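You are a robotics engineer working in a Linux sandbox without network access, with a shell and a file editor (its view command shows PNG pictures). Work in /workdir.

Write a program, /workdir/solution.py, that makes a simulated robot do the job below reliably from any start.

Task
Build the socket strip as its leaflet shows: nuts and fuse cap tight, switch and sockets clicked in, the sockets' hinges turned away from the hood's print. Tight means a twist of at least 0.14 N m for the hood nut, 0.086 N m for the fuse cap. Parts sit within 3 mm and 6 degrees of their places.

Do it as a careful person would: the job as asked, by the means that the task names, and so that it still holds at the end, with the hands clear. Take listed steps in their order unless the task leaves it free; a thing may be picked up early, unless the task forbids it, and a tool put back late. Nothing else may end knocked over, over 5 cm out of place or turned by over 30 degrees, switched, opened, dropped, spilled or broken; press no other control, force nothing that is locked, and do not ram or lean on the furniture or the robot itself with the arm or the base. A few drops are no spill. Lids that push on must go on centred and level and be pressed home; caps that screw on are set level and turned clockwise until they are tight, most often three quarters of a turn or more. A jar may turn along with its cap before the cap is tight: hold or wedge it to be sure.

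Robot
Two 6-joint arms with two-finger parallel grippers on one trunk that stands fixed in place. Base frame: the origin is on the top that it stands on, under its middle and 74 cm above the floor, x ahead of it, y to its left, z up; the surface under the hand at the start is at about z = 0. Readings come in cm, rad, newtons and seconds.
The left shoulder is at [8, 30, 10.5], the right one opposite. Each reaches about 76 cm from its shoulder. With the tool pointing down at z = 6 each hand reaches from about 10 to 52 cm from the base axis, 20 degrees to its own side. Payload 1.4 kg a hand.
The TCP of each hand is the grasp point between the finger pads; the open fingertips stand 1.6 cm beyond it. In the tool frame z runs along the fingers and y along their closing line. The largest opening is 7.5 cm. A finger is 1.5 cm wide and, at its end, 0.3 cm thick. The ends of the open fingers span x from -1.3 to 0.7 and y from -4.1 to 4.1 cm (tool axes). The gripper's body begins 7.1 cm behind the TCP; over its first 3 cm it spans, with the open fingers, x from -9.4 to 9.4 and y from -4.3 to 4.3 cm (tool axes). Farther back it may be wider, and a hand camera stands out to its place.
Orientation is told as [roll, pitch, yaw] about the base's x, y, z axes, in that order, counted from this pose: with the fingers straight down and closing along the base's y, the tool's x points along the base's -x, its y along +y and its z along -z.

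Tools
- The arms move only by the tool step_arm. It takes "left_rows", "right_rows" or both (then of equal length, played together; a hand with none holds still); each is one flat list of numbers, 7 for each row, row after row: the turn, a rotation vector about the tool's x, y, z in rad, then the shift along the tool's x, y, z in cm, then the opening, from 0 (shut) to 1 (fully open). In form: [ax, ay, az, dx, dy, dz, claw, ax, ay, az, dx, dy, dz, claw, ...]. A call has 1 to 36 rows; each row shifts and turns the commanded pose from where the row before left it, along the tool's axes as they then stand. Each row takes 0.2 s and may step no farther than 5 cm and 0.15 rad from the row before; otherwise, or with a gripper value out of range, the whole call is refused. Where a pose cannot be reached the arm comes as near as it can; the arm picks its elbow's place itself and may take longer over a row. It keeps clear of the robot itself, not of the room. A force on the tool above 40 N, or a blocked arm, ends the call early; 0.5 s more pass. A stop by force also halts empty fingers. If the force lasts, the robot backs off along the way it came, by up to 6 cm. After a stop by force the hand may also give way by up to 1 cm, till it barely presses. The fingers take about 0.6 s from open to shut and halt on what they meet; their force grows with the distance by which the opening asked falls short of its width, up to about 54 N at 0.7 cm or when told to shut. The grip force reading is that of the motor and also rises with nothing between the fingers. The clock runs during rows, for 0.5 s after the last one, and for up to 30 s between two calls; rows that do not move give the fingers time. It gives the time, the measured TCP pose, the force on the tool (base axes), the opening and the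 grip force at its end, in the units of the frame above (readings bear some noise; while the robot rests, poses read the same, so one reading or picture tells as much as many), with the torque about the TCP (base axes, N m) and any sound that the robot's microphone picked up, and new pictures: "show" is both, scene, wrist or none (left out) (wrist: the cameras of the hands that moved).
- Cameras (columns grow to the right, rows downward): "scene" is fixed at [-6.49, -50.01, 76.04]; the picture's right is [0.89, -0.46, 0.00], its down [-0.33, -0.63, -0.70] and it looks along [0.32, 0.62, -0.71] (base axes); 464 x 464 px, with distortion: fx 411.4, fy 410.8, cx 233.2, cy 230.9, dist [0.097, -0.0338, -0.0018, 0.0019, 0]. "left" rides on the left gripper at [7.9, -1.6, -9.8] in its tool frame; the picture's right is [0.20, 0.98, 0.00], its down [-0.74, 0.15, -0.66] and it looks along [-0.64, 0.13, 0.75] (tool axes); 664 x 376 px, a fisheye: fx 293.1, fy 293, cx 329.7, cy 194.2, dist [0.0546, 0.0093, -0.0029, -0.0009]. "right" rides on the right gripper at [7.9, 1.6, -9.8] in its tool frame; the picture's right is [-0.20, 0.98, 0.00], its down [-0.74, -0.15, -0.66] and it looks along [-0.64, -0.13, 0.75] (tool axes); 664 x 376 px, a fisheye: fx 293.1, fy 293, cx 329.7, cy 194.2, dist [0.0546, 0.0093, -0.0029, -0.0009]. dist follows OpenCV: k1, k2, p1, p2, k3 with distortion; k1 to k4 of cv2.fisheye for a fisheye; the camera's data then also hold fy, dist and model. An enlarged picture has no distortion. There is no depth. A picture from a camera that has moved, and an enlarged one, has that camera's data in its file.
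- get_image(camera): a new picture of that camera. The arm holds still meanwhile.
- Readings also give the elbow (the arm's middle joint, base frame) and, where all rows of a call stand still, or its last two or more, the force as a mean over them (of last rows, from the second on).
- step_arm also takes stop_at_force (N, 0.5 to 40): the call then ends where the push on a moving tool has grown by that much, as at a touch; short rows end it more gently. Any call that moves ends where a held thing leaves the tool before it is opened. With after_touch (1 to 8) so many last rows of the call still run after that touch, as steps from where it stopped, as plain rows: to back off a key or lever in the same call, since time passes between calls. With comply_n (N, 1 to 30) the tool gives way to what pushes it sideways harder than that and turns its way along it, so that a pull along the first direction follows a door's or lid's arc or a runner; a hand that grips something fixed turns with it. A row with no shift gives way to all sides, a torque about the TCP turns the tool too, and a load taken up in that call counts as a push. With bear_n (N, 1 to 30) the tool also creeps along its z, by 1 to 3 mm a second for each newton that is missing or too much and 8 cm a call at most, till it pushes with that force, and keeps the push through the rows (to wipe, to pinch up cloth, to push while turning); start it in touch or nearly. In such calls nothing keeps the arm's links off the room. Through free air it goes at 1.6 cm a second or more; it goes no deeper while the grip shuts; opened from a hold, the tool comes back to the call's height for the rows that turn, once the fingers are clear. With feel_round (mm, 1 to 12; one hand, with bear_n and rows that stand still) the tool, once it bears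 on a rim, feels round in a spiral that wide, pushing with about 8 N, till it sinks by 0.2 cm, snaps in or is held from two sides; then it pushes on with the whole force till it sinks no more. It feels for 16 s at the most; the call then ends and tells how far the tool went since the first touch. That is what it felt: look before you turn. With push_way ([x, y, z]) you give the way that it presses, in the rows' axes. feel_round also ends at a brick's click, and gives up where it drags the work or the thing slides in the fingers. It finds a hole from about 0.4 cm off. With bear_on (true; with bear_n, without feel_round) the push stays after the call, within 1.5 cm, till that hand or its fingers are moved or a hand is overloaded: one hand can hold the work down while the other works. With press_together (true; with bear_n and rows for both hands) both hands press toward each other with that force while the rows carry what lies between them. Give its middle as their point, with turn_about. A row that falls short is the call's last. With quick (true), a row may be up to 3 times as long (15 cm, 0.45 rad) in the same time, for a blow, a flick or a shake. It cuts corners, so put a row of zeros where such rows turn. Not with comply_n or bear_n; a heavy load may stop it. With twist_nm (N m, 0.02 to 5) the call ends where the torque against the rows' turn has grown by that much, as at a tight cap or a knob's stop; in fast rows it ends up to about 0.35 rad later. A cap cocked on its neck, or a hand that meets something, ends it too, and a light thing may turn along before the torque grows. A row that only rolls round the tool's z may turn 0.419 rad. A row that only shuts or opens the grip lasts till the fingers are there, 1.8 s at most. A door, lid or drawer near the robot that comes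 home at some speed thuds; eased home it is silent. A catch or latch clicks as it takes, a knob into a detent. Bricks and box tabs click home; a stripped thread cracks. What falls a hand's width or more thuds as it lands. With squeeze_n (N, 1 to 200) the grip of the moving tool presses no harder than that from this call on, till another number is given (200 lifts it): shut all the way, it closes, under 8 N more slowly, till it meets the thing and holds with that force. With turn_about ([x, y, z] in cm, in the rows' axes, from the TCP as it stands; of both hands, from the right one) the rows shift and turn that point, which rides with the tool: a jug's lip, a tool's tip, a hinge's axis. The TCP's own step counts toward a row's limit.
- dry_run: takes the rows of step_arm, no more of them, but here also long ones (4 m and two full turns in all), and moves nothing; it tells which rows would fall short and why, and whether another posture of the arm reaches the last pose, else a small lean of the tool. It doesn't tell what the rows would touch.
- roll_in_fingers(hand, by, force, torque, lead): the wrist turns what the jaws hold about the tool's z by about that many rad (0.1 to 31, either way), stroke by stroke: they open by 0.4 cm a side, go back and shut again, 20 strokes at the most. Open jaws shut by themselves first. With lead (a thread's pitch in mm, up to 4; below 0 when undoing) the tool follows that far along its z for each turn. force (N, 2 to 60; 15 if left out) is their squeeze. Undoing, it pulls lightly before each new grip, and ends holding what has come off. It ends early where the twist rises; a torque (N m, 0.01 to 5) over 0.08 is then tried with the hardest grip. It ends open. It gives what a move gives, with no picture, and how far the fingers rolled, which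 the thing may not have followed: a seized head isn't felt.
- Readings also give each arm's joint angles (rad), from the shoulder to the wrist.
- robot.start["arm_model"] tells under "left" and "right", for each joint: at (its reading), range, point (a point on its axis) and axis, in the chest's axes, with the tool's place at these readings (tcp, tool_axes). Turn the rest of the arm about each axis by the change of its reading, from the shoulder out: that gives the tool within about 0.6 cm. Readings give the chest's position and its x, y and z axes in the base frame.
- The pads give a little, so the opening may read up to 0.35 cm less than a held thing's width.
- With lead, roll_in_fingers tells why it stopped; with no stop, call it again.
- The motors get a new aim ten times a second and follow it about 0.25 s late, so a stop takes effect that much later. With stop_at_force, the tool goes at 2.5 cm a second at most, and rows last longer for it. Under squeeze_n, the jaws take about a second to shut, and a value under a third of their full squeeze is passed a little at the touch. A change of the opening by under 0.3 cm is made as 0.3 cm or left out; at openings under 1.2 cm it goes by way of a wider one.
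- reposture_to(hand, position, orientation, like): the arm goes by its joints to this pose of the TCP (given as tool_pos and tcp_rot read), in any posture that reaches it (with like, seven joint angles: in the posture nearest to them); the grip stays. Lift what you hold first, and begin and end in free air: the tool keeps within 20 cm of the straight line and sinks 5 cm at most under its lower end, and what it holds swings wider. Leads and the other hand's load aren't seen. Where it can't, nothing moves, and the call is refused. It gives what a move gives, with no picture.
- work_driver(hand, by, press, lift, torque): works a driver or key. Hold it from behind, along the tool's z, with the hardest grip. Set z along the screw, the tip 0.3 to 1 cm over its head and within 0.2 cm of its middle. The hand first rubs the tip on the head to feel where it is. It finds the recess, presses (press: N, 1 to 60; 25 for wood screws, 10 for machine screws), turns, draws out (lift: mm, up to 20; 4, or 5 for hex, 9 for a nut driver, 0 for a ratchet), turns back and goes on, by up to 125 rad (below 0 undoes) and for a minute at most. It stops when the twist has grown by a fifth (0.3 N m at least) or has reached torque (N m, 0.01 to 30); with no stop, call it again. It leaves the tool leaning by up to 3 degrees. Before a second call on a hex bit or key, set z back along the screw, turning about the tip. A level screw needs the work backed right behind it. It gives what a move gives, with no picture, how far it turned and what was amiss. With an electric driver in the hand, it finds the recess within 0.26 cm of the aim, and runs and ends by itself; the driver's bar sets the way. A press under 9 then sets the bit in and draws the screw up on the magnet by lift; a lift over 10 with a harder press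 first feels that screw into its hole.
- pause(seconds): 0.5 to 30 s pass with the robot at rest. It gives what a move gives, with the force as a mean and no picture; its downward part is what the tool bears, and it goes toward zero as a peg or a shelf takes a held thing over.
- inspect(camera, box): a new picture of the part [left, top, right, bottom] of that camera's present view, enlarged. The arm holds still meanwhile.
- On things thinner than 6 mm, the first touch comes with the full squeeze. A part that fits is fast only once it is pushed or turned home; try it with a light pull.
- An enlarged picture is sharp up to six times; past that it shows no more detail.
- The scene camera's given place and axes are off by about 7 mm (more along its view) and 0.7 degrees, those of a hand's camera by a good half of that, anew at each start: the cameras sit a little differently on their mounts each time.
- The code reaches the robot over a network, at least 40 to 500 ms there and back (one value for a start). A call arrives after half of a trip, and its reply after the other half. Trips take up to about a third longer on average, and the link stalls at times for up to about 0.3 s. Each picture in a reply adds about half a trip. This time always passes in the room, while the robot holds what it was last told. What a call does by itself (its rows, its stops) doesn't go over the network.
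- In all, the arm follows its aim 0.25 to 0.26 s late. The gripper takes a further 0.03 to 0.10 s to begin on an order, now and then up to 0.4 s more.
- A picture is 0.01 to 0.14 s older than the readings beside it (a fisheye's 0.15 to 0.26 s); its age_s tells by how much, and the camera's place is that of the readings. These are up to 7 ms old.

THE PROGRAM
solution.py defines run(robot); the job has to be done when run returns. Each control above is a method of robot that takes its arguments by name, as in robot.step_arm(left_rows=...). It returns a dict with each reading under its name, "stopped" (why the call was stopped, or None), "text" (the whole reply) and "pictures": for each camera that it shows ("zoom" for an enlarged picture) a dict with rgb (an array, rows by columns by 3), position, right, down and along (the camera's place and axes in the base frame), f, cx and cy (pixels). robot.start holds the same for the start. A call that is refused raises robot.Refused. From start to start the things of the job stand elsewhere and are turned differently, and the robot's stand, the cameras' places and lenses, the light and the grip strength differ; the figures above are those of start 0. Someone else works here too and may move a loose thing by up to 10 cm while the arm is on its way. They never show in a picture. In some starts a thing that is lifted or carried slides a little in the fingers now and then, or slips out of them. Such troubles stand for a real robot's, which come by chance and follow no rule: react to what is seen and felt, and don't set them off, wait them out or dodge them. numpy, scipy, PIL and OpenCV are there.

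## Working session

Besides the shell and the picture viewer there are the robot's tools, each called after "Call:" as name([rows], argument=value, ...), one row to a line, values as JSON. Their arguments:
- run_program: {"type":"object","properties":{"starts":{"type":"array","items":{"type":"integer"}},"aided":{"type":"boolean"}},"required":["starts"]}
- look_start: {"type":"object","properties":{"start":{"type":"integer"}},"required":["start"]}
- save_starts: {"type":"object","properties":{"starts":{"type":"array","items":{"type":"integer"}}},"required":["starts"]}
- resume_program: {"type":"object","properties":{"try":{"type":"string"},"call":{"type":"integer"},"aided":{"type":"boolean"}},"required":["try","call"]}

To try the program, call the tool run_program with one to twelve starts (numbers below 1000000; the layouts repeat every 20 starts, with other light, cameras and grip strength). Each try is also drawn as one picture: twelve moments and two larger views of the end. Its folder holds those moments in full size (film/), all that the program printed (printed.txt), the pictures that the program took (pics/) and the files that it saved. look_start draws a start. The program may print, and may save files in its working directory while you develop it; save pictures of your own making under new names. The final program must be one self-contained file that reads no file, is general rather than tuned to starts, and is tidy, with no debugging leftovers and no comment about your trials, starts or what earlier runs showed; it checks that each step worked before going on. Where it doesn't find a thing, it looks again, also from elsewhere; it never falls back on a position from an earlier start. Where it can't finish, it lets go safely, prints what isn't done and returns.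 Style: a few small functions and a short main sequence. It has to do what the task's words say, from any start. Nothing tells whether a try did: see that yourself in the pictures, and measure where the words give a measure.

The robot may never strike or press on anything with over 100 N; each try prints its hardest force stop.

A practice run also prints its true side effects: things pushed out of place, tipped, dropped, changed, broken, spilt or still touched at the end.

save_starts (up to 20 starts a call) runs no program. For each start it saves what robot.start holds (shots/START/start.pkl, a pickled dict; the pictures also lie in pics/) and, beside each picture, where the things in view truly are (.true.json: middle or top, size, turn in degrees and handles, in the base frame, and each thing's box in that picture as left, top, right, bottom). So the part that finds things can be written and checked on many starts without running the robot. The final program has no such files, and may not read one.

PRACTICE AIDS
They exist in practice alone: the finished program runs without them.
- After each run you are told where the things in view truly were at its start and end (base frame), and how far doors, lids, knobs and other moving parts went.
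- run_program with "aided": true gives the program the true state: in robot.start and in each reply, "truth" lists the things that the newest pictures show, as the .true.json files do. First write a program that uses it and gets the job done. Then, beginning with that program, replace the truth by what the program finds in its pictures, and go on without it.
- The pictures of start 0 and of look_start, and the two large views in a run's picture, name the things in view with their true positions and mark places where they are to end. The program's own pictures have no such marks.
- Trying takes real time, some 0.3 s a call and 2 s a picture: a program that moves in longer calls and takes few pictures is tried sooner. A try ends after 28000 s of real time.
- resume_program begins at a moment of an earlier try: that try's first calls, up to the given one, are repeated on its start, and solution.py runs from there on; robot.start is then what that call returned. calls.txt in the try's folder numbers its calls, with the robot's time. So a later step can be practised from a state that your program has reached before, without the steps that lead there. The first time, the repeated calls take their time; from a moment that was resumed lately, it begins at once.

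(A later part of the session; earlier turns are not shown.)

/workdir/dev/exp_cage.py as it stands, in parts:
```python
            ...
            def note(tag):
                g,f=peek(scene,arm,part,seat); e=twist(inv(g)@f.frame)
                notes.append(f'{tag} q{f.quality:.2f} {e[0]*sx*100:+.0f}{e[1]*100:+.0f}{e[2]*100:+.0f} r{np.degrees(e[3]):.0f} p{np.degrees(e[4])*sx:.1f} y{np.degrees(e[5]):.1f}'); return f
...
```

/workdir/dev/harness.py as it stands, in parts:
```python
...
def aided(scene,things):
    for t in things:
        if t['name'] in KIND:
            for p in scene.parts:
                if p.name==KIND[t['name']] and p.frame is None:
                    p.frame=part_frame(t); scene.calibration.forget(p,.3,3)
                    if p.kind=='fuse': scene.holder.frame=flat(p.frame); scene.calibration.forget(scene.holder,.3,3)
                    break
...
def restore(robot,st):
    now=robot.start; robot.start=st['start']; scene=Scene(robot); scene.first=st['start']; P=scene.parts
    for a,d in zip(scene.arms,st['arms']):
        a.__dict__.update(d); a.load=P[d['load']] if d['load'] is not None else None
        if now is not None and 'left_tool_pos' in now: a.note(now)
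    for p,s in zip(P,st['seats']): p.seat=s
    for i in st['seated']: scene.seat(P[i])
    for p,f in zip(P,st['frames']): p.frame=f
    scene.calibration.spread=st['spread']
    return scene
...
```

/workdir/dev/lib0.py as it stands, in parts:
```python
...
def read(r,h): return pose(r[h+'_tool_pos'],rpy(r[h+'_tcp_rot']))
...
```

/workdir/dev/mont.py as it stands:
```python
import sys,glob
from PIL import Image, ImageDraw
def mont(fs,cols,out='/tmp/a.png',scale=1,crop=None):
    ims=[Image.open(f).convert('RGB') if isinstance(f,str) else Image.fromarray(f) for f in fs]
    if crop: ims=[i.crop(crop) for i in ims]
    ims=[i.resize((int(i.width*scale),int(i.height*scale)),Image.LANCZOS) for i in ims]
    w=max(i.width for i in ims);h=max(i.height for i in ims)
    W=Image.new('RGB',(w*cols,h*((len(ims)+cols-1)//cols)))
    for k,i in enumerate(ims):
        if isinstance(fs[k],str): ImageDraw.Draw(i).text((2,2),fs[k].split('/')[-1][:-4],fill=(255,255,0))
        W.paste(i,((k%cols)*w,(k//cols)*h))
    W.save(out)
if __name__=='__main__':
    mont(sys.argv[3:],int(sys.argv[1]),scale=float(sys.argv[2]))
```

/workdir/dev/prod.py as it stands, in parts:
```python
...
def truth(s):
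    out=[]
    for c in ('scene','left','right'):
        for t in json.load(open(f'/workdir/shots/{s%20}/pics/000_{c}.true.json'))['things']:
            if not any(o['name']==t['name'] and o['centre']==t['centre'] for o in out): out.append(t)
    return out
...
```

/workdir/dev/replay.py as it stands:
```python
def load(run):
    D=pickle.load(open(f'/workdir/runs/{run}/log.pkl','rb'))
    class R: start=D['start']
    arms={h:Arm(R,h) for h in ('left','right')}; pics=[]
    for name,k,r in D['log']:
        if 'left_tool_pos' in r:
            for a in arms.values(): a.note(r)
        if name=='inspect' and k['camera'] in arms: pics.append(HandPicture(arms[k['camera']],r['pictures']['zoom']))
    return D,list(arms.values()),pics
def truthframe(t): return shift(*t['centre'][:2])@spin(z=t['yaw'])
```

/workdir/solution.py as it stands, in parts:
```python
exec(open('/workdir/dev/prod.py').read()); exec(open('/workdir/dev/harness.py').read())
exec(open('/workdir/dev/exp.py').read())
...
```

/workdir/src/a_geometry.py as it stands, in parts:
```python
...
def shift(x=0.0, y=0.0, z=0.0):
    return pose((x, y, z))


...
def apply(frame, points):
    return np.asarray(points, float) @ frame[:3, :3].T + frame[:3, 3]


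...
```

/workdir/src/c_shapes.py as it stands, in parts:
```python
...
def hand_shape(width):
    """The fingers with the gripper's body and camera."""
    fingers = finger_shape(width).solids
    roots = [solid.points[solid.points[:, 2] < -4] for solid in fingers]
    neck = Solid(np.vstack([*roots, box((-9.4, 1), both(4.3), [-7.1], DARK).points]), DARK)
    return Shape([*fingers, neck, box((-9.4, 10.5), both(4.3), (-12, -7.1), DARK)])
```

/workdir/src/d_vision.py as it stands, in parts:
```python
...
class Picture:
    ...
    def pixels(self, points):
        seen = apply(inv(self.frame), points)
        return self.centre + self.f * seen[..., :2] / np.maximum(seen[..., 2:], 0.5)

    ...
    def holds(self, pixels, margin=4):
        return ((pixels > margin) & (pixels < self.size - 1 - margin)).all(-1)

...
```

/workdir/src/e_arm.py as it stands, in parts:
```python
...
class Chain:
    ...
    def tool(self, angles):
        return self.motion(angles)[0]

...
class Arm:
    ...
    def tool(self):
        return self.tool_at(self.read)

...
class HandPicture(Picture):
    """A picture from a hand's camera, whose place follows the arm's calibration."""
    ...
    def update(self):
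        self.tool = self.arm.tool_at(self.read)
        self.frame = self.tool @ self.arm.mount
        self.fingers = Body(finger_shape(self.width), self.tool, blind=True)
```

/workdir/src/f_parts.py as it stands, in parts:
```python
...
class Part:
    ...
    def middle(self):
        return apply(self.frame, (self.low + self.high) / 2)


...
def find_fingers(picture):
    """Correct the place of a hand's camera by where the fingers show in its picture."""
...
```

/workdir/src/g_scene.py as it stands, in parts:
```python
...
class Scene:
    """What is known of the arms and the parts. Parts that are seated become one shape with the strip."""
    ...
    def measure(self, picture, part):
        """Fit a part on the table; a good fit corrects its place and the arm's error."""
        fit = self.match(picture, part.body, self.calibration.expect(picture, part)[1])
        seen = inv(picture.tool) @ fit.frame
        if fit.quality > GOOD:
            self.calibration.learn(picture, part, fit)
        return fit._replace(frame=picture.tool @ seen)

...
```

View /tmp/a.png

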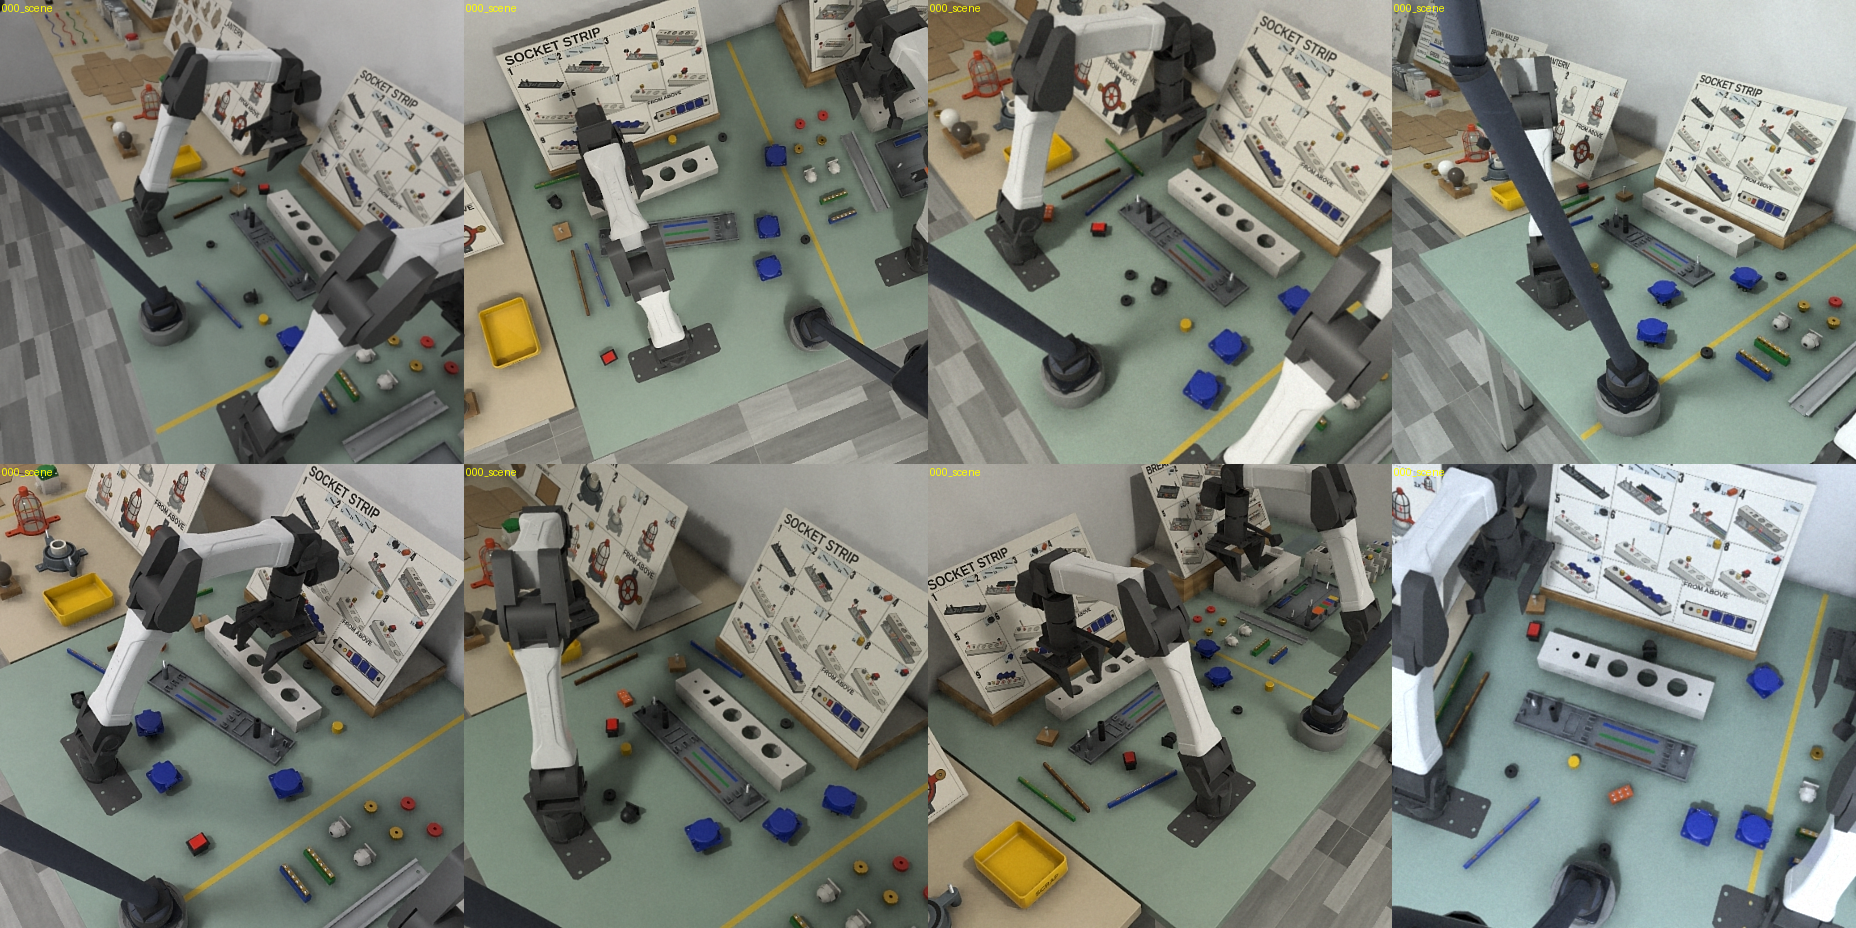

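```bash
cd /workdir && cat > /tmp/t.py <<'E'
exec(open('/workdir/dev/prod.py').read()); exec(open('/workdir/dev/replay.py').read())
for run in ['013_start0','013_start19']:
    D,arms,pics=load(run)
    print(run,len(pics),[ (p.arm.hand[0],p.tool[:3,3].round()) for p in pics])
    print([ (n,k.get('camera')) for n,k,r in D['log'] if n in('inspect','get_image')])
D,arms,pics=load('013_start0')
mont([p.rgb for p in pics],5,scale=.55)
E
python3 /tmp/t.py; grep -l -i leaflet runs/*/printed.txt runs/*/*.txt 2>/dev/null | head; ls runs/028_start4 | head -30; cat dev/rect.py
```

```text
013_start0 14 [('l', array([25., 20., 15.])), ('l', array([25., 20., 15.])), ('l', array([25., 39., 15.])), ('l', array([30., 34., 15.])), ('l', array([46., 32., 15.])), ('l', array([45., 15., 15.])), ('l', array([14.,  9., 15.])), ('l', array([30.,  9., 15.])), ('r', array([40., -5., 15.])), ('r', array([ 45., -14.,  15.])), ('r', array([ 30., -13.,  15.])), ('r', array([ 14., -11.,  15.])), ('r', array([28.,  4., 15.])), ('r', array([28.,  4., 15.]))]
[('inspect', 'left'), ('inspect', 'left'), ('inspect', 'left'), ('inspect', 'left'), ('inspect', 'left'), ('inspect', 'left'), ('inspect', 'left'), ('inspect', 'left'), ('inspect', 'right'), ('inspect', 'right'), ('inspect', 'right'), ('inspect', 'right'), ('inspect', 'right'), ('inspect', 'right')]
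013_start19 14 [('l', array([25., 20., 15.])), ('l', array([25., 20., 15.])), ('l', array([26., 33., 15.])), ('l', array([29., 31., 15.])), ('l', array([46., 29., 15.])), ('l', array([44., 13., 15.])), ('l', array([14.,  6., 15.])), ('l', array([30.,  6., 15.])), ('r', array([41., -7., 15.])), ('r', array([ 46., -16.,  15.])), ('r', array([ 30., -16.,  15.])), ('r', array([ 15., -12.,  15.])), ('r', array([28.,  1., 15.])), ('r', array([28.,  1., 15.]))]
[('inspect', 'left'), ('inspect', 'left'), ('inspect', 'left'), ('inspect', 'left'), ('inspect', 'left'), ('inspect', 'left'), ('inspect', 'left'), ('inspect', 'left'), ('inspect', 'right'), ('inspect', 'right'), ('inspect', 'right'), ('inspect', 'right'), ('inspect', 'right'), ('inspect', 'right')]
calls.txt
film
film.png
fit0009.jpg
fit0011.jpg
fit0014.jpg
fit0016.jpg
fit0019.jpg
log.pkl
pics
printed.txt
res.txt
solution.py
state16.pkl
trace.txt
import sys,json; sys.path.insert(0,'/workdir/dev')
from lib0 import *
from PIL import Image
def loadpic(f):
    p=json.load(open(f[:-4]+'.json')); p={k:(np.array(v) if isinstance(v,list) else v) for k,v in p.items()}
    p['rgb']=np.array(Image.open(f).convert('RGB')); return p
def rect(p,T,x0,x1,y0,y1,z,s=100,grid=True,gain=1.3):
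    X,Y=np.meshgrid(np.arange(x0,x1,1/s),np.arange(y1,y0,-1/s))
    P=np.stack([X,Y,np.full_like(X,z)],-1).reshape(-1,3)@T[:3,:3].T+T[:3,3]
    uv=project(p,P).reshape(*X.shape,2).astype(np.float32)
    im=cv2.convertScaleAbs(cv2.remap(p['rgb'],uv[...,0],uv[...,1],cv2.INTER_CUBIC),alpha=gain)
    if grid:
        ov=im.copy()
        for x in range(int(np.ceil(x0)),int(x1)+1):
            cv2.line(ov,(int(round((x-x0)*s)),0),(int(round((x-x0)*s)),9999),(255,255,0),1);cv2.putText(im,str(x),(int((x-x0)*s)+2,12),0,.45,(255,255,0))
        for y in range(int(np.ceil(y0)),int(y1)+1):
            cv2.line(ov,(0,int(round((y1-y)*s))),(9999,int(round((y1-y)*s))),(255,255,0),1);cv2.putText(im,str(y),(2,int((y1-y)*s)-2),0,.45,(255,255,0))
        im=cv2.addWeighted(im,.75,ov,.25,0)
    return im
```

View /tmp/a.png

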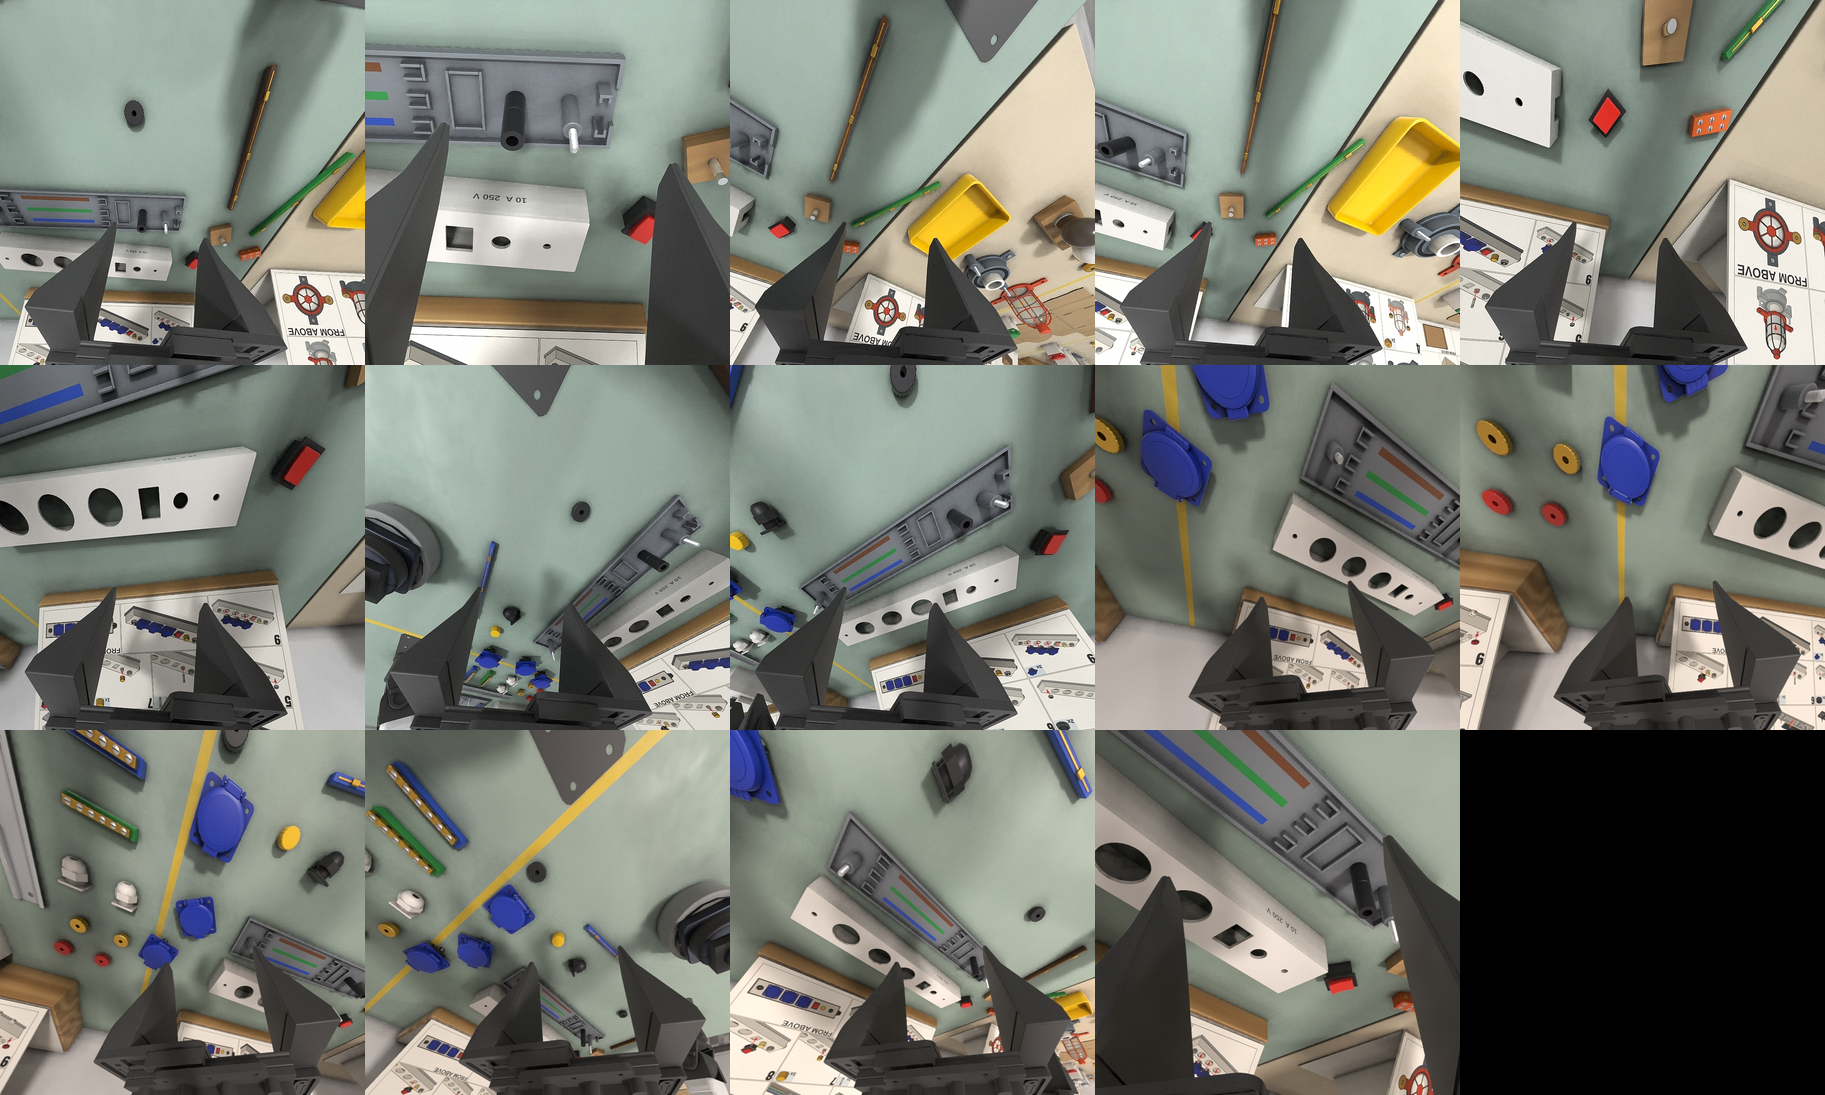

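```bash
cd /workdir && cat > dev/survey.py <<'E'
# offline: calibrated survey recordings
exec(open('/workdir/dev/prod.py').read()); exec(open('/workdir/dev/harness.py').read())
def load_survey(s,calibrate=True):
    D=pickle.load(open(f'/workdir/runs/013_start{s}/log.pkl','rb'))
    class R: start=D['start']
    scene=Scene(R); arms={a.hand:a for a in scene.arms}; pics=[]
    for name,k,r in D['log']:
        if 'left_tool_pos' in r:
            for a in arms.values(): a.note(r)
        if name=='inspect' and k['camera'] in arms: pics.append(HandPicture(arms[k['camera']],r['pictures']['zoom']))
    for a in scene.arms:
        z=[p for p in pics if p.arm is a]; find_fingers(max(z,key=lambda p:p.f))
    for p in pics: p.update()
    if calibrate:
        aided(scene,truth(s))
        for p in sorted(pics,key=lambda p:-p.f):
            for part in [scene.strip,scene.kit[5]]+[q for q in scene.kit if q.kind in('socket','bar')]:
                p.update()
                if part.frame is not None and p.holds(p.pixels(part.middle[None]),20).all(): scene.measure(p,part)
        for p in pics: p.update()
    return D,scene,pics
def topview(pics,z,x0,x1,y0,y1,s=8):
    X,Y=np.meshgrid(np.arange(x1,x0,-1/s),np.arange(y1,y0,-1/s),indexing='ij'); P=np.stack([X,Y,np.full_like(X,z)],-1).reshape(-1,3)
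    best=np.zeros(len(P)); out=np.zeros((len(P),3),np.uint8)
    for p in pics:
        seen=apply(inv(p.frame),P); uv=p.pixels(P); ok=p.holds(uv)&(seen[:,2]>1)
        d=P-p.eye; w=ok*(-d[:,2]/norm(d,axis=1))**3
        m=np.zeros(p.rgb.shape[:2],np.uint8)
        for sol in hand_shape(p.width).solids:
            q=apply(p.tool,sol.points); q=q[apply(inv(p.frame),q)[:,2]>.6]
            if len(q)>2: cv2.fillConvexPoly(m,cv2.convexHull(p.pixels(q).astype(np.int32)),1)
        g=uv.reshape(*X.shape,2).astype(np.float32)
        w=w*(cv2.remap(cv2.dilate(m,np.ones((9,9))),g,None,cv2.INTER_NEAREST).ravel()==0)
        c=cv2.remap(p.rgb,g,None,cv2.INTER_LINEAR).reshape(-1,3); out[w>best]=c[w>best]; best=np.maximum(best,w)
    im=out.reshape(*X.shape,3); ov=im.copy()
    for x in range(int(np.ceil(x0/10))*10,int(x1),10): cv2.line(ov,(0,int((x1-x)*s)),(9999,int((x1-x)*s)),(255,0,0)); cv2.putText(im,str(x),(2,int((x1-x)*s)-2),0,.45,(255,255,0))
    for y in range(int(np.ceil(y0/10))*10,int(y1),10): cv2.line(ov,(int((y1-y)*s),0),(int((y1-y)*s),9999),(255,0,0)); cv2.putText(im,str(y),(int((y1-y)*s)+2,12),0,.45,(255,255,0))
    return cv2.addWeighted(im,.7,ov,.3,0)
E
cat > /tmp/t.py <<'E'
exec(open('/workdir/dev/survey.py').read())
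ims=[]
for s in (0,9,12,19):
    D,scene,pics=load_survey(s); y=scene.strip.frame[1,3]; print(s,scene.strip.frame[:2,3])
    ims.append(topview(pics,0,-5,70,y-55,y+58,8))
mont(ims,2)
E
time python3 /tmp/t.py
```

```text
0 [31.276  8.704]
9 [33.509 31.584]
12 [31.04  28.342]
19 [26.583  6.263]
real	0m18.748s
user	0m34.687s
sys	0m0.609s
```

View /tmp/a.png

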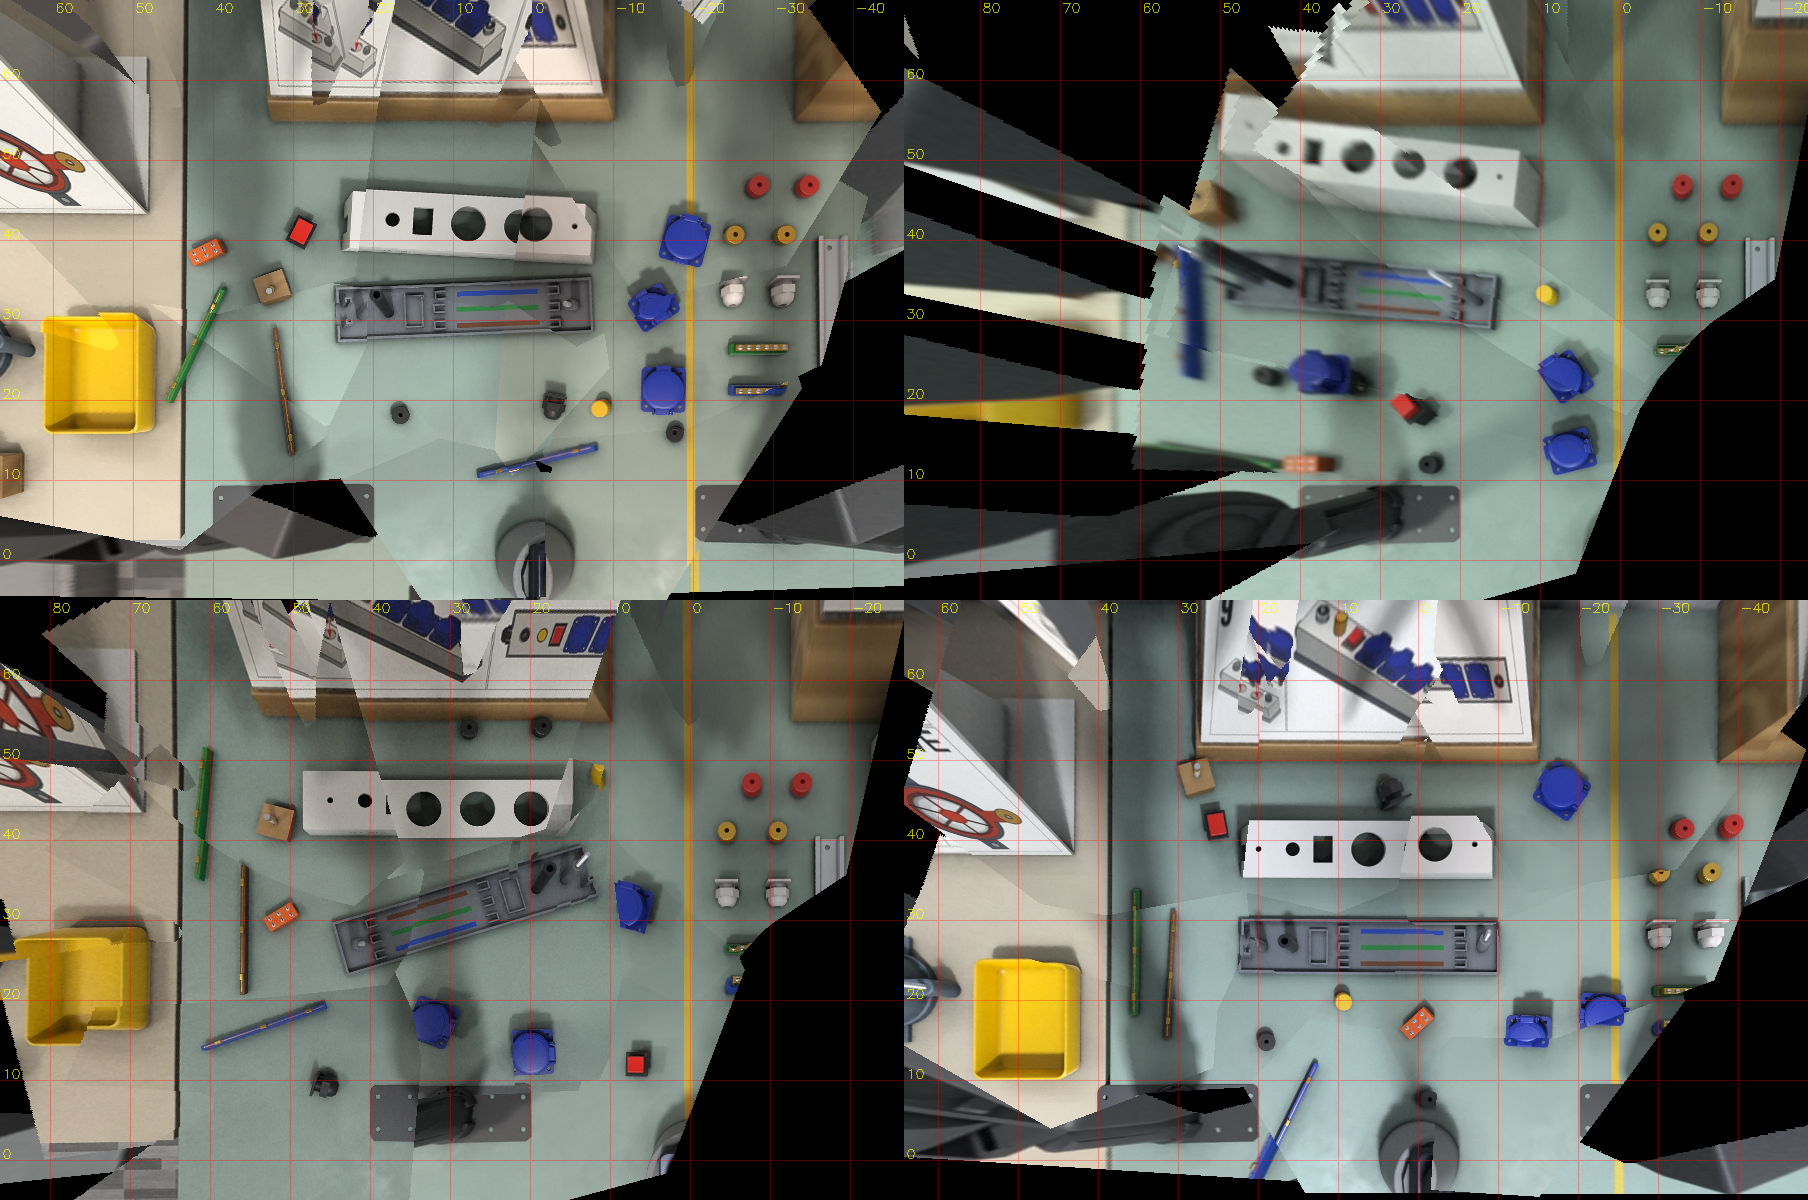

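```bash
cd /workdir && cat > /tmp/t.py <<'E'
exec(open('/workdir/dev/survey.py').read())
D,scene,pics=load_survey(0)
S=shift(54.8,11.5)
def lines(im,pic,pts,col,k):
    for a,b in pts:
        P=apply(S,np.linspace(a,b,60)); ok=apply(inv(pic.frame),P)[:,2]>1
        for u in pic.pixels(P)[ok]:
            if abs(u).max()<3000: cv2.circle(im,tuple(((u+.5)*k-.5).round().astype(int)),1,col,-1)
W=21.6;H=1.6
L=[((0,-W,0),(0,W,0)),((0,-W,H),(0,W,H)),((0,W,0),(20,W,0)),((0,-W,0),(20,-W,0)),((0,W,H),(20,W,H)),((0,-W,H),(20,-W,H))]
B=[((1,-21,H),(1,21,H)),((1,21,H),(18.5,21,32)),((1,-21,H),(18.5,-21,32))]
LB=[((-11.3,36.8,0),(-11.3,80,0)),((-11.3,36.8,0),(8,36.8,0)),((-11.3,36.8,0),(6.2,36.8,30.4))]
ims=[]
for i in (1,4,5,8,9,3):
    p=pics[i]; im=p.rgb.copy(); lines(im,p,L,(255,0,0),1); lines(im,p,B,(0,0,255),1); lines(im,p,LB,(0,160,0),1); ims.append(im)
mont(ims,3)
E
time python3 /tmp/t.py
```

```text
real	0m4.987s
user	0m7.857s
sys	0m0.216s
```

View /tmp/a.png

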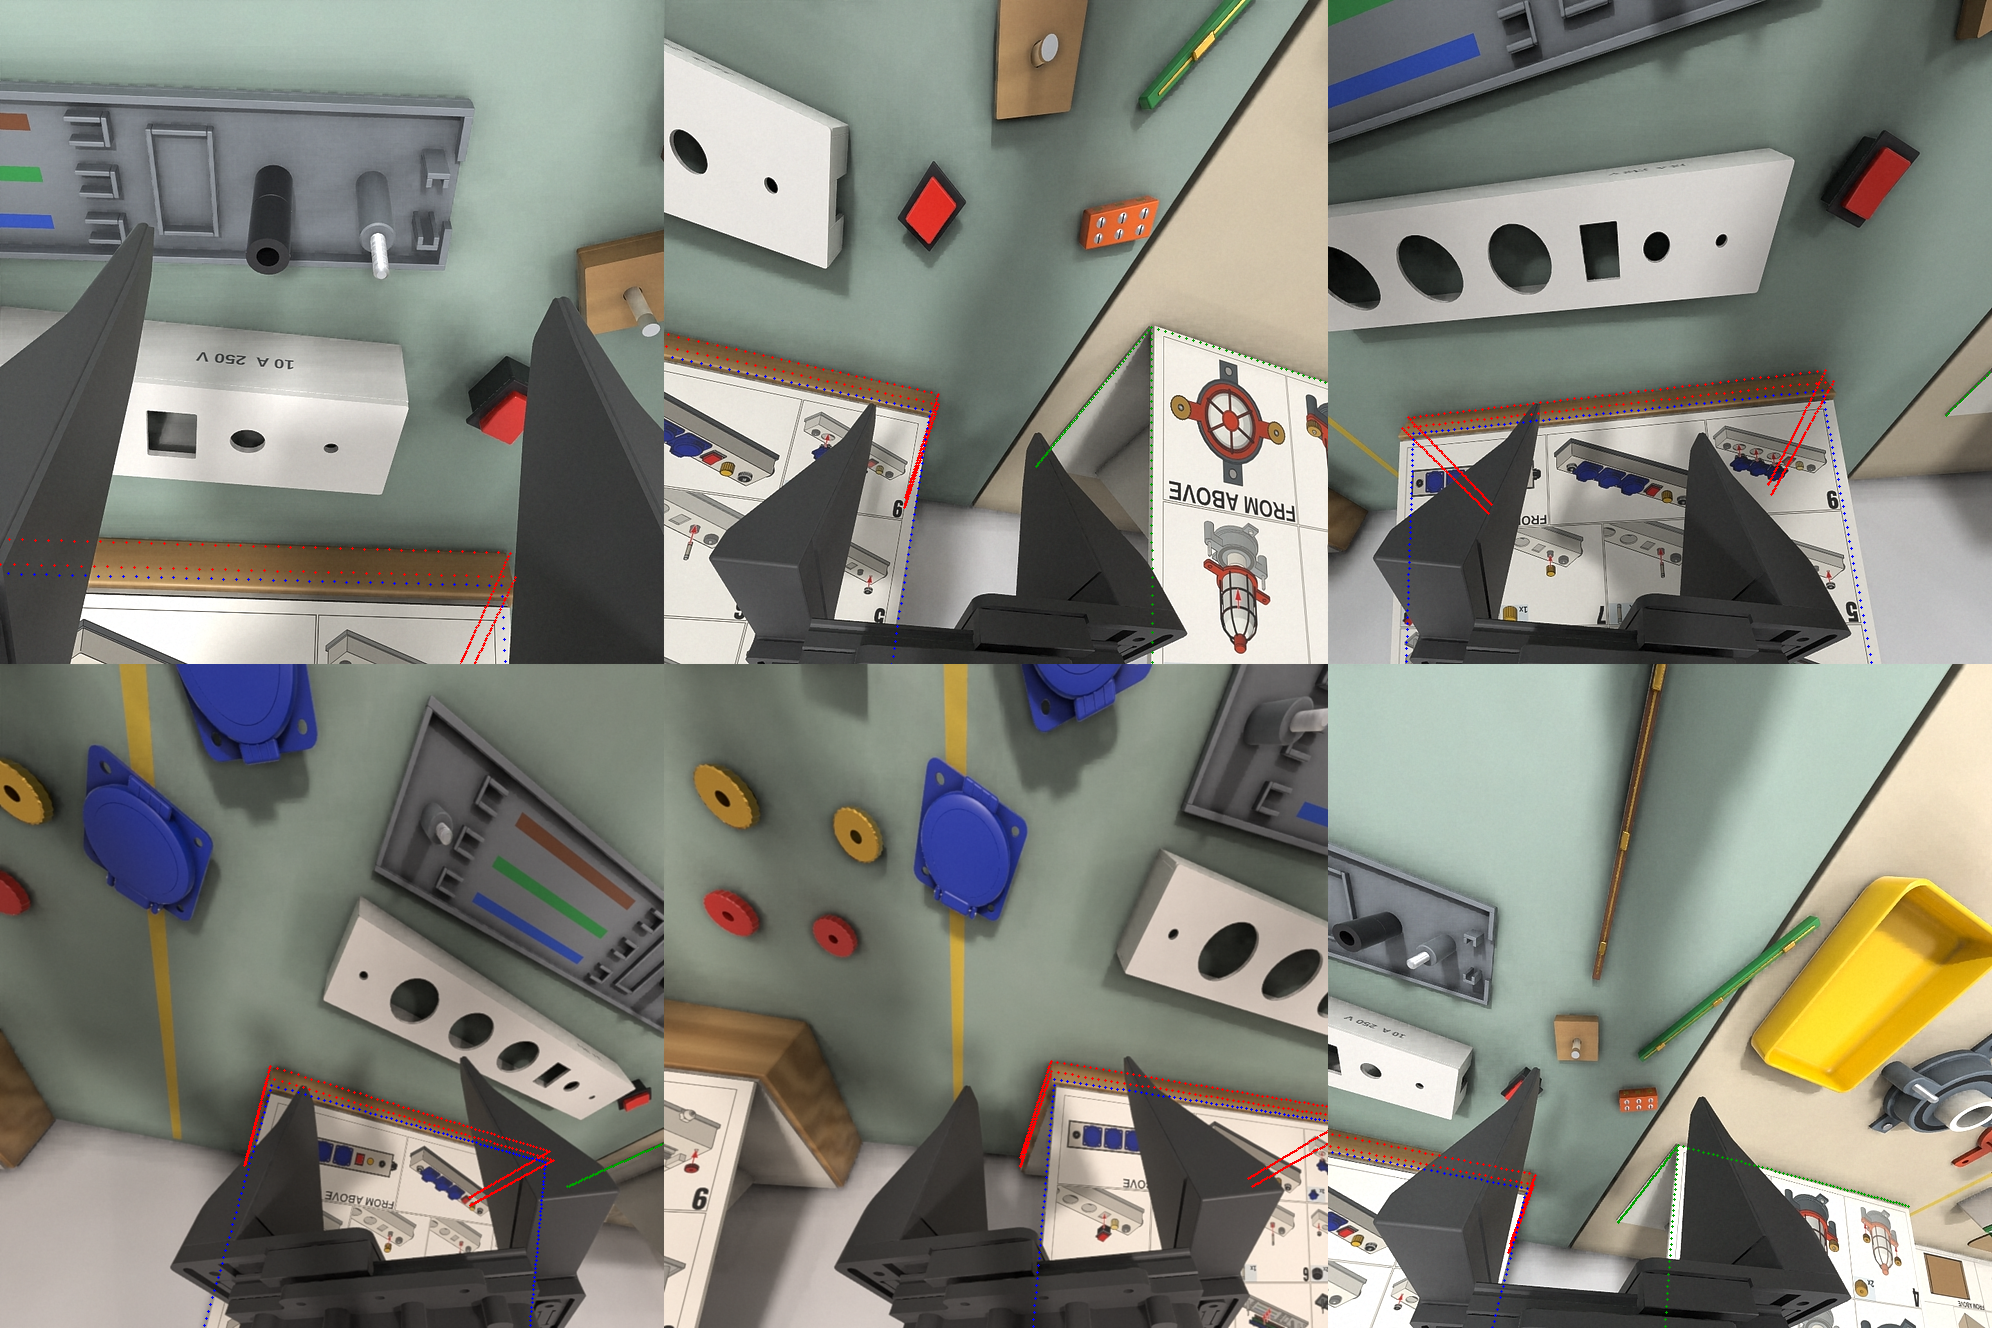

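```bash
cd /workdir && python3 - <<'E'
import json
d=json.load(open('shots/0/pics/000_scene.true.json')); print(d.keys())
for t in d['things']: print({k:v for k,v in t.items() if k!='box'})
E
grep -n "switch\|hood" runs/028_start1/printed.txt | head; tail -30 runs/028_start1/printed.txt | cut -c1-300; sed -n '/\[7[6-9]\]/,/\[86\]/p' runs/028_start1/trace.txt | cut -c1-220
```

```text
dict_keys(['time_s', 'things'])
{'name': 'strip base', 'centre': [31.3, 8.7, 2.9], 'size': [32.3, 6.7, 5.8], 'yaw': -88.0, 'tilt': 0, 'foot_top_z': [0.0, 5.8]}
{'name': 'brown bus bar', 'centre': [21.2, 31.3, 0.7], 'size': [15.6, 0.6, 1.4], 'yaw': 8.0, 'tilt': 0, 'foot_top_z': [0.0, 1.4]}
{'name': 'green bus bar', 'centre': [26.9, 41.9, 0.7], 'size': [15.6, 0.6, 1.4], 'yaw': 155.0, 'tilt': 0, 'foot_top_z': [0.0, 1.4]}
{'name': 'blue bus bar', 'centre': [12.4, -0.3, 0.7], 'size': [15.6, 0.6, 1.4], 'yaw': -77.0, 'tilt': 0, 'foot_top_z': [0.0, 1.4]}
{'name': 'terminal block', 'centre': [38.3, 40.4, 0.8], 'size': [1.8, 3.8, 1.5], 'yaw': 26.0, 'tilt': 0, 'foot_top_z': [0.0, 1.5]}
{'name': 'strip gland', 'centre': [19.3, -2.5, 1.2], 'size': [2.8, 2.9, 2.4], 'yaw': -101.0, 'tilt': 0, 'foot_top_z': [0.0, 2.4]}
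{'name': 'strip hood', 'centre': [40.9, 8.1, 1.9], 'size': [31.6, 6.0, 3.8], 'yaw': -93.0, 'tilt': 0, 'foot_top_z': [0.0, 3.8]}
{'name': 'cartridge fuse', 'centre': [34.1, 32.5, 2.0], 'size': [0.6, 0.6, 3.2], 'yaw': -70.0, 'tilt': 0, 'foot_top_z': [0.4, 3.6]}
{'name': 'hood nut', 'centre': [15.8, -17.5, 0.6], 'size': [2.2, 2.1, 1.2], 'yaw': 98.0, 'tilt': 0, 'foot_top_z': [0.0, 1.2]}
{'name': 'hood nut', 'centre': [18.2, 16.7, 0.6], 'size': [2.2, 2.1, 1.2], 'yaw': -29.0, 'tilt': 0, 'foot_top_z': [0.0, 1.2]}
{'name': 'snap-in socket', 'centre': [21.5, -16.2, 1.8], 'size': [5.0, 5.2, 3.7], 'yaw': 88.0, 'tilt': 0, 'foot_top_z': [0.0, 3.7]}
{'name': 'snap-in socket', 'centre': [31.3, -14.9, 1.8], 'size': [5.0, 5.2, 3.7], 'yaw': 122.0, 'tilt': 0, 'foot_top_z': [0.0, 3.7]}
{'name': 'snap-in socket', 'centre': [39.4, -18.5, 1.8], 'size': [5.0, 5.2, 3.7], 'yaw': -104.0, 'tilt': 0, 'foot_top_z': [0.0, 3.7]}
{'name': 'rocker switch', 'centre': [40.7, 29.2, 1.4], 'size': [2.5, 3.3, 2.7], 'yaw': -117.0, 'tilt': 0, 'foot_top_z': [0.0, 2.7]}
{'name': 'fuse cap', 'centre': [19.3, -8.6, 0.8], 'size': [2.0, 1.9, 1.6], 'yaw': -79.0, 'tilt': 0, 'foot_top_z': [0.0, 1.6]}
{'name': 'rail nut', 'centre': [40.3, -30.5, 0.9], 'size': [2.2, 2.1, 1.7], 'yaw': -90.0, 'tilt': 0, 'foot_top_z': [0.0, 1.7]}
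FAIL no hand can take the socket
[76] step_arm {'left_rows': 8} t 156.6 [33.23, 21.87, 7.91] F [-0.5, -0.2, -1.4] w 4.01 left joints allow a turn about the tool's z of: [4.014, -0.175]
[77]   fit base q=0.84 n=212 d=[ 0.06 -0.01 -0.02] [-0.2  0.4 -0. ]
[77]   fit switch q=0.69 n=271 d=[-0.15 -0.01  0.03] [-0.5 -0.9  0.1]
[77]   fit switch q=0.69 n=271 d=[-0.15 -0.01 -0.46] [-0.4 -0.9  0.1]
[77]   fit switch q=0.69 n=272 d=[-0.14 -0.   -0.95] [-0.4 -1.   0.1]
[78] step_arm {'left_rows': 1, 'squeeze_n': 10} t 160.9 [33.27, 21.94, 7.99] F [-0.4, 0.4, -0.9] w 0.02 left_mean force: [0.14, 0.01, -1.25] | right_mean force: [0.25, 0.25, 0.43] | left joints allow a turn about the too
[79] step_arm {'left_rows': 9} t 163.4 [33.41, 21.58, 7.44] F [1.5, -0.3, 0.8] w 0.02 left joints allow a turn about the tool's z of: [4.014, -0.175]
[80] step_arm {'left_rows': 9} t 166.0 [33.3, 21.59, 7.24] F [-0.2, -0.3, -0.7] w 0.02 left joints allow a turn about the tool's z of: [4.014, -0.175]
[81] step_arm {'left_rows': 4} t 167.6 [33.42, 21.59, 6.63] F [0.7, 0.1, 4.3] w 0.02 left joints allow a turn about the tool's z of: [4.014, -0.175]
[82] step_arm {'left_rows': 7} t 169.7 [33.09, 21.74, 6.19] F [-0.2, -0.3, 21.1] w 0.02 left_mean force: [0.21, -0.31, 21.7] | right_mean force: [0.37, 0.29, 0.4] | left joints allow a turn about the tool's z of: [4.014,
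[83] step_arm {'left_rows': 3} t 171.1 [33.33, 21.53, 6.56] F [-0.1, 1.7, 2.4] w 0.02 left joints allow a turn about the tool's z of: [4.014, -0.175]
[84] step_arm {'left_rows': 6} t 173.1 [33.27, 21.5, 7.74] F [-1.5, 0.2, -1.5] w 4.02 left joints allow a turn about the tool's z of: [4.014, -0.175]
[85]   fit base q=0.87 n=255 d=[-0.13  0.81 -0.02] [ 0.2  0.  -1.3]
[85]   fit switch q=0.77 n=213 d=[-0.09 -0.01  0.42] [-0.3 -0.2  0.1]
[85]   fit switch q=0.77 n=212 d=[-0.08 -0.01 -0.06] [-0.3 -0.2  0.1]
[85]   fit switch q=0.76 n=212 d=[-0.07 -0.01 -0.56] [-0.3 -0.3  0.1]
[85]   fit switch q=0.34 n=244 d=[-0.35 -0.01 -0.98] [-0.6  2.  -0.4]
[85] CHECKPOINT socket
[87] step_arm {'left_rows': 15} t 178.9 [27.19, 35.07, 20.78] F [1.5, -0.4, 0.1] w 4.02 left_mean force: [0.81, -1.03, -2.0] | right_mean force: [0.25, -0.02, 0.25] | left joints allow a turn about the tool's z of: [2.26
[88] step_arm {'right_rows': 13} t 182.3 [41.62, -12.16, 6.26] F [1.0, 0.4, 1.7] w 5.8 right joints allow a turn about the tool's z of: [2.269, -1.745]
[89]   fit socket q=0.63 n=674 d=[ 0.22 -0.09  0.22] [-0.2  0.2 -0.6]
[90] step_arm {'right_rows': 1} t 183.7 [41.53, -11.84, 4.88] F [3.8, 1.8, 1.4] w 5.8 right joints allow a turn about the tool's z of: [2.269, -1.745]
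[91] step_arm {'right_rows': 9} t 186.2 [41.39, -11.94, 4.34] F [4.4, 1.8, 1.2] w 5.8 right joints allow a turn about the tool's z of: [2.269, -1.745]
[92] step_arm {'right_rows': 9} t 188.8 [41.35, -11.89, 4.46] F [2.8, 1.0, -0.1] w 5.8 right joints allow a turn about the tool's z of: [2.269, -1.745]
[93] step_arm {'right_rows': 1, 'squeeze_n': 45} t 190.1 [41.33, -11.86, 4.49] F [2.4, 0.2, 0.1] w 4.63 left_mean force: [0.71, -0.27, -1.04] | right_mean force: [1.42, 0.53, 0.01] | right joints allow a turn about the t
[94] step_arm {'right_rows': 4} t 191.7 [41.21, -12.14, 10.11] F [-4.7, -2.6, -3.0] w 4.62 right joints allow a turn about the tool's z of: [2.269, -1.745]
[95]   fit socket q=0.58 n=591 d=[-0.04  0.01  0.17] [-0.8 -1.9  0.2]
[96] step_arm {'right_rows': 10} t 194.9 [25.28, -6.28, 5.2] F [-0.1, -1.4, 0.3] w 4.62 right joints allow a turn about the tool's z of: [2.269, -1.92]
[97] step_arm {'right_rows': 7} t 197.1 [25.44, -6.12, 4.48] F [1.8, 3.1, 4.6] w 4.62 right joints allow a turn about the tool's z of: [2.269, -1.92]
[98] step_arm {'right_rows': 1} t 198.0 [25.43, -6.11, 4.5] F [0.3, 0.6, 1.2] w 4.62 right joints allow a turn about the tool's z of: [2.269, -1.92]
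[99] step_arm {'right_rows': 1} t 199.5 [25.44, -6.11, 4.49] F [0.9, 0.7, -0.6] w 5.42 left_mean force: [0.65, -0.33, -0.74] | right_mean force: [-0.21, -0.43, -0.03] | right joints allow a turn about the tool's z of: [2
[100] step_arm {'right_rows': 7} t 201.7 [25.39, -6.28, 6.16] F [-1.0, -0.7, -1.8] w 5.42 right joints allow a turn about the tool's z of: [2.269, -1.92]
[103] step_arm {'right_rows': 8} t 205.2 [25.6, -5.94, 6.53] F [-0.2, 1.0, 2.1] w 5.72 right joints allow a turn about the tool's z of: [2.269, -1.92]
[104]   fit socket q=0.64 n=660 d=[-0.16  0.04  0.14] [-0.1  0.2 -0.2]
[105] step_arm {'right_rows': 1} t 206.7 [25.72, -6.08, 4.78] F [0.6, 1.3, 2.0] w 5.72 right joints allow a turn about the tool's z of: [2.269, -1.92]
[106] step_arm {'right_rows': 1, 'squeeze_n': 45} t 208.0 [25.68, -6.11, 4.74] F [-0.6, -1.2, 1.6] w 4.31 left_mean force: [0.74, 0.04, -0.41] | right_mean force: [-0.48, 0.26, 1.53] | right joints allow a turn about the
[107] step_arm {'right_rows': 4} t 209.6 [25.59, -6.25, 11.07] F [-2.2, -3.3, -3.7] w 4.31 right joints allow a turn about the tool's z of: [2.269, -1.92]
[108]   fit socket q=0.64 n=573 d=[0.09 0.03 0.05] [-0.1  0.2 -0.1]
[109] step_arm {'right_rows': 18} t 214.7 [23.7, -5.74, 5.6] F [0.2, 0.7, 1.4] w 4.31 right joints allow a turn about the tool's z of: [3.84, -0.349]
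[110] step_arm {'right_rows': 6} t 216.6 [23.72, -5.74, 4.89] F [0.2, 1.3, 2.8] w 4.31 right joints allow a turn about the tool's z of: [3.84, -0.349]
[111] step_arm {'right_rows': 1} t 217.8 [23.7, -5.75, 4.9] F [0.5, -0.5, -0.4] w 4.31 right joints allow a turn about the tool's z of: [3.84, -0.349]
[112] step_arm {'right_rows': 1} t 219.2 [23.72, -5.75, 4.9] F [-0.1, 0.2, 0.4] w 5.11 left_mean force: [0.88, -0.15, -0.34] | right_mean force: [0.35, -0.08, -0.02] | right joints allow a turn about the tool's z of: [3.
[113] step_arm {'right_rows': 6} t 221.2 [23.65, -5.86, 6.13] F [-0.8, -1.2, -1.8] w 5.11 right joints allow a turn about the tool's z of: [3.84, -0.349]
[116] step_arm {'right_rows': 7} t 224.5 [23.78, -5.73, 6.44] F [-1.0, -0.1, 2.0] w 5.71 right joints allow a turn about the tool's z of: [3.84, -0.349]
[117]   fit socket q=0.64 n=654 d=[0.02 0.09 0.08] [-0.   0.3  0. ]
[118] step_arm {'right_rows': 1} t 225.9 [23.59, -5.87, 4.68] F [1.7, 0.2, 2.6] w 5.71 right joints allow a turn about the tool's z of: [3.84, -0.349]
[119] step_arm {'right_rows': 9} t 228.5 [23.68, -5.77, 4.66] F [-0.9, -0.7, -0.7] w 5.71 right joints allow a turn about the tool's z of: [3.84, -0.349]
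[120] step_arm {'right_rows': 1, 'squeeze_n': 45} t 229.8 [23.66, -5.77, 4.67] F [0.1, 0.4, 0.1] w 4.31 left_mean force: [0.53, -0.08, -0.42] | right_mean force: [-0.19, -0.44, 0.54] | right joints allow a turn about the
[121] step_arm {'right_rows': 4} t 231.3 [23.67, -5.8, 11.26] F [2.2, 1.6, -0.7] w 4.31 right joints allow a turn about the tool's z of: [3.84, -0.349]
[122]   fit socket q=0.55 n=567 d=[-0.01 -0.05  0.06] [0.  0.5 0.1]
[123] step_arm {'right_rows': 7} t 234.1 [21.8, -5.83, 5.45] F [-0.4, -0.6, 2.0] w 4.31 right joints allow a turn about the tool's z of: [3.84, -0.524]
[124] step_arm {'right_rows': 7} t 236.2 [21.79, -5.67, 4.75] F [1.3, -0.2, 1.6] w 4.31 right joints allow a turn about the tool's z of: [3.84, -0.524]
[125] step_arm {'right_rows': 1} t 237.1 [21.78, -5.68, 4.76] F [0.3, -0.3, -1.0] w 4.31 right joints allow a turn about the tool's z of: [3.84, -0.524]
[126] step_arm {'right_rows': 1} t 238.6 [21.78, -5.67, 4.76] F [0.8, -0.5, 0.0] w 5.11 left_mean force: [0.42, -0.13, -0.18] | right_mean force: [0.29, -0.36, -0.44] | right joints allow a turn about the tool's z of: [3
[127] step_arm {'right_rows': 7} t 240.8 [21.75, -5.86, 6.3] F [-1.0, -1.4, -0.4] w 5.11 right joints allow a turn about the tool's z of: [3.84, -0.524]
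```

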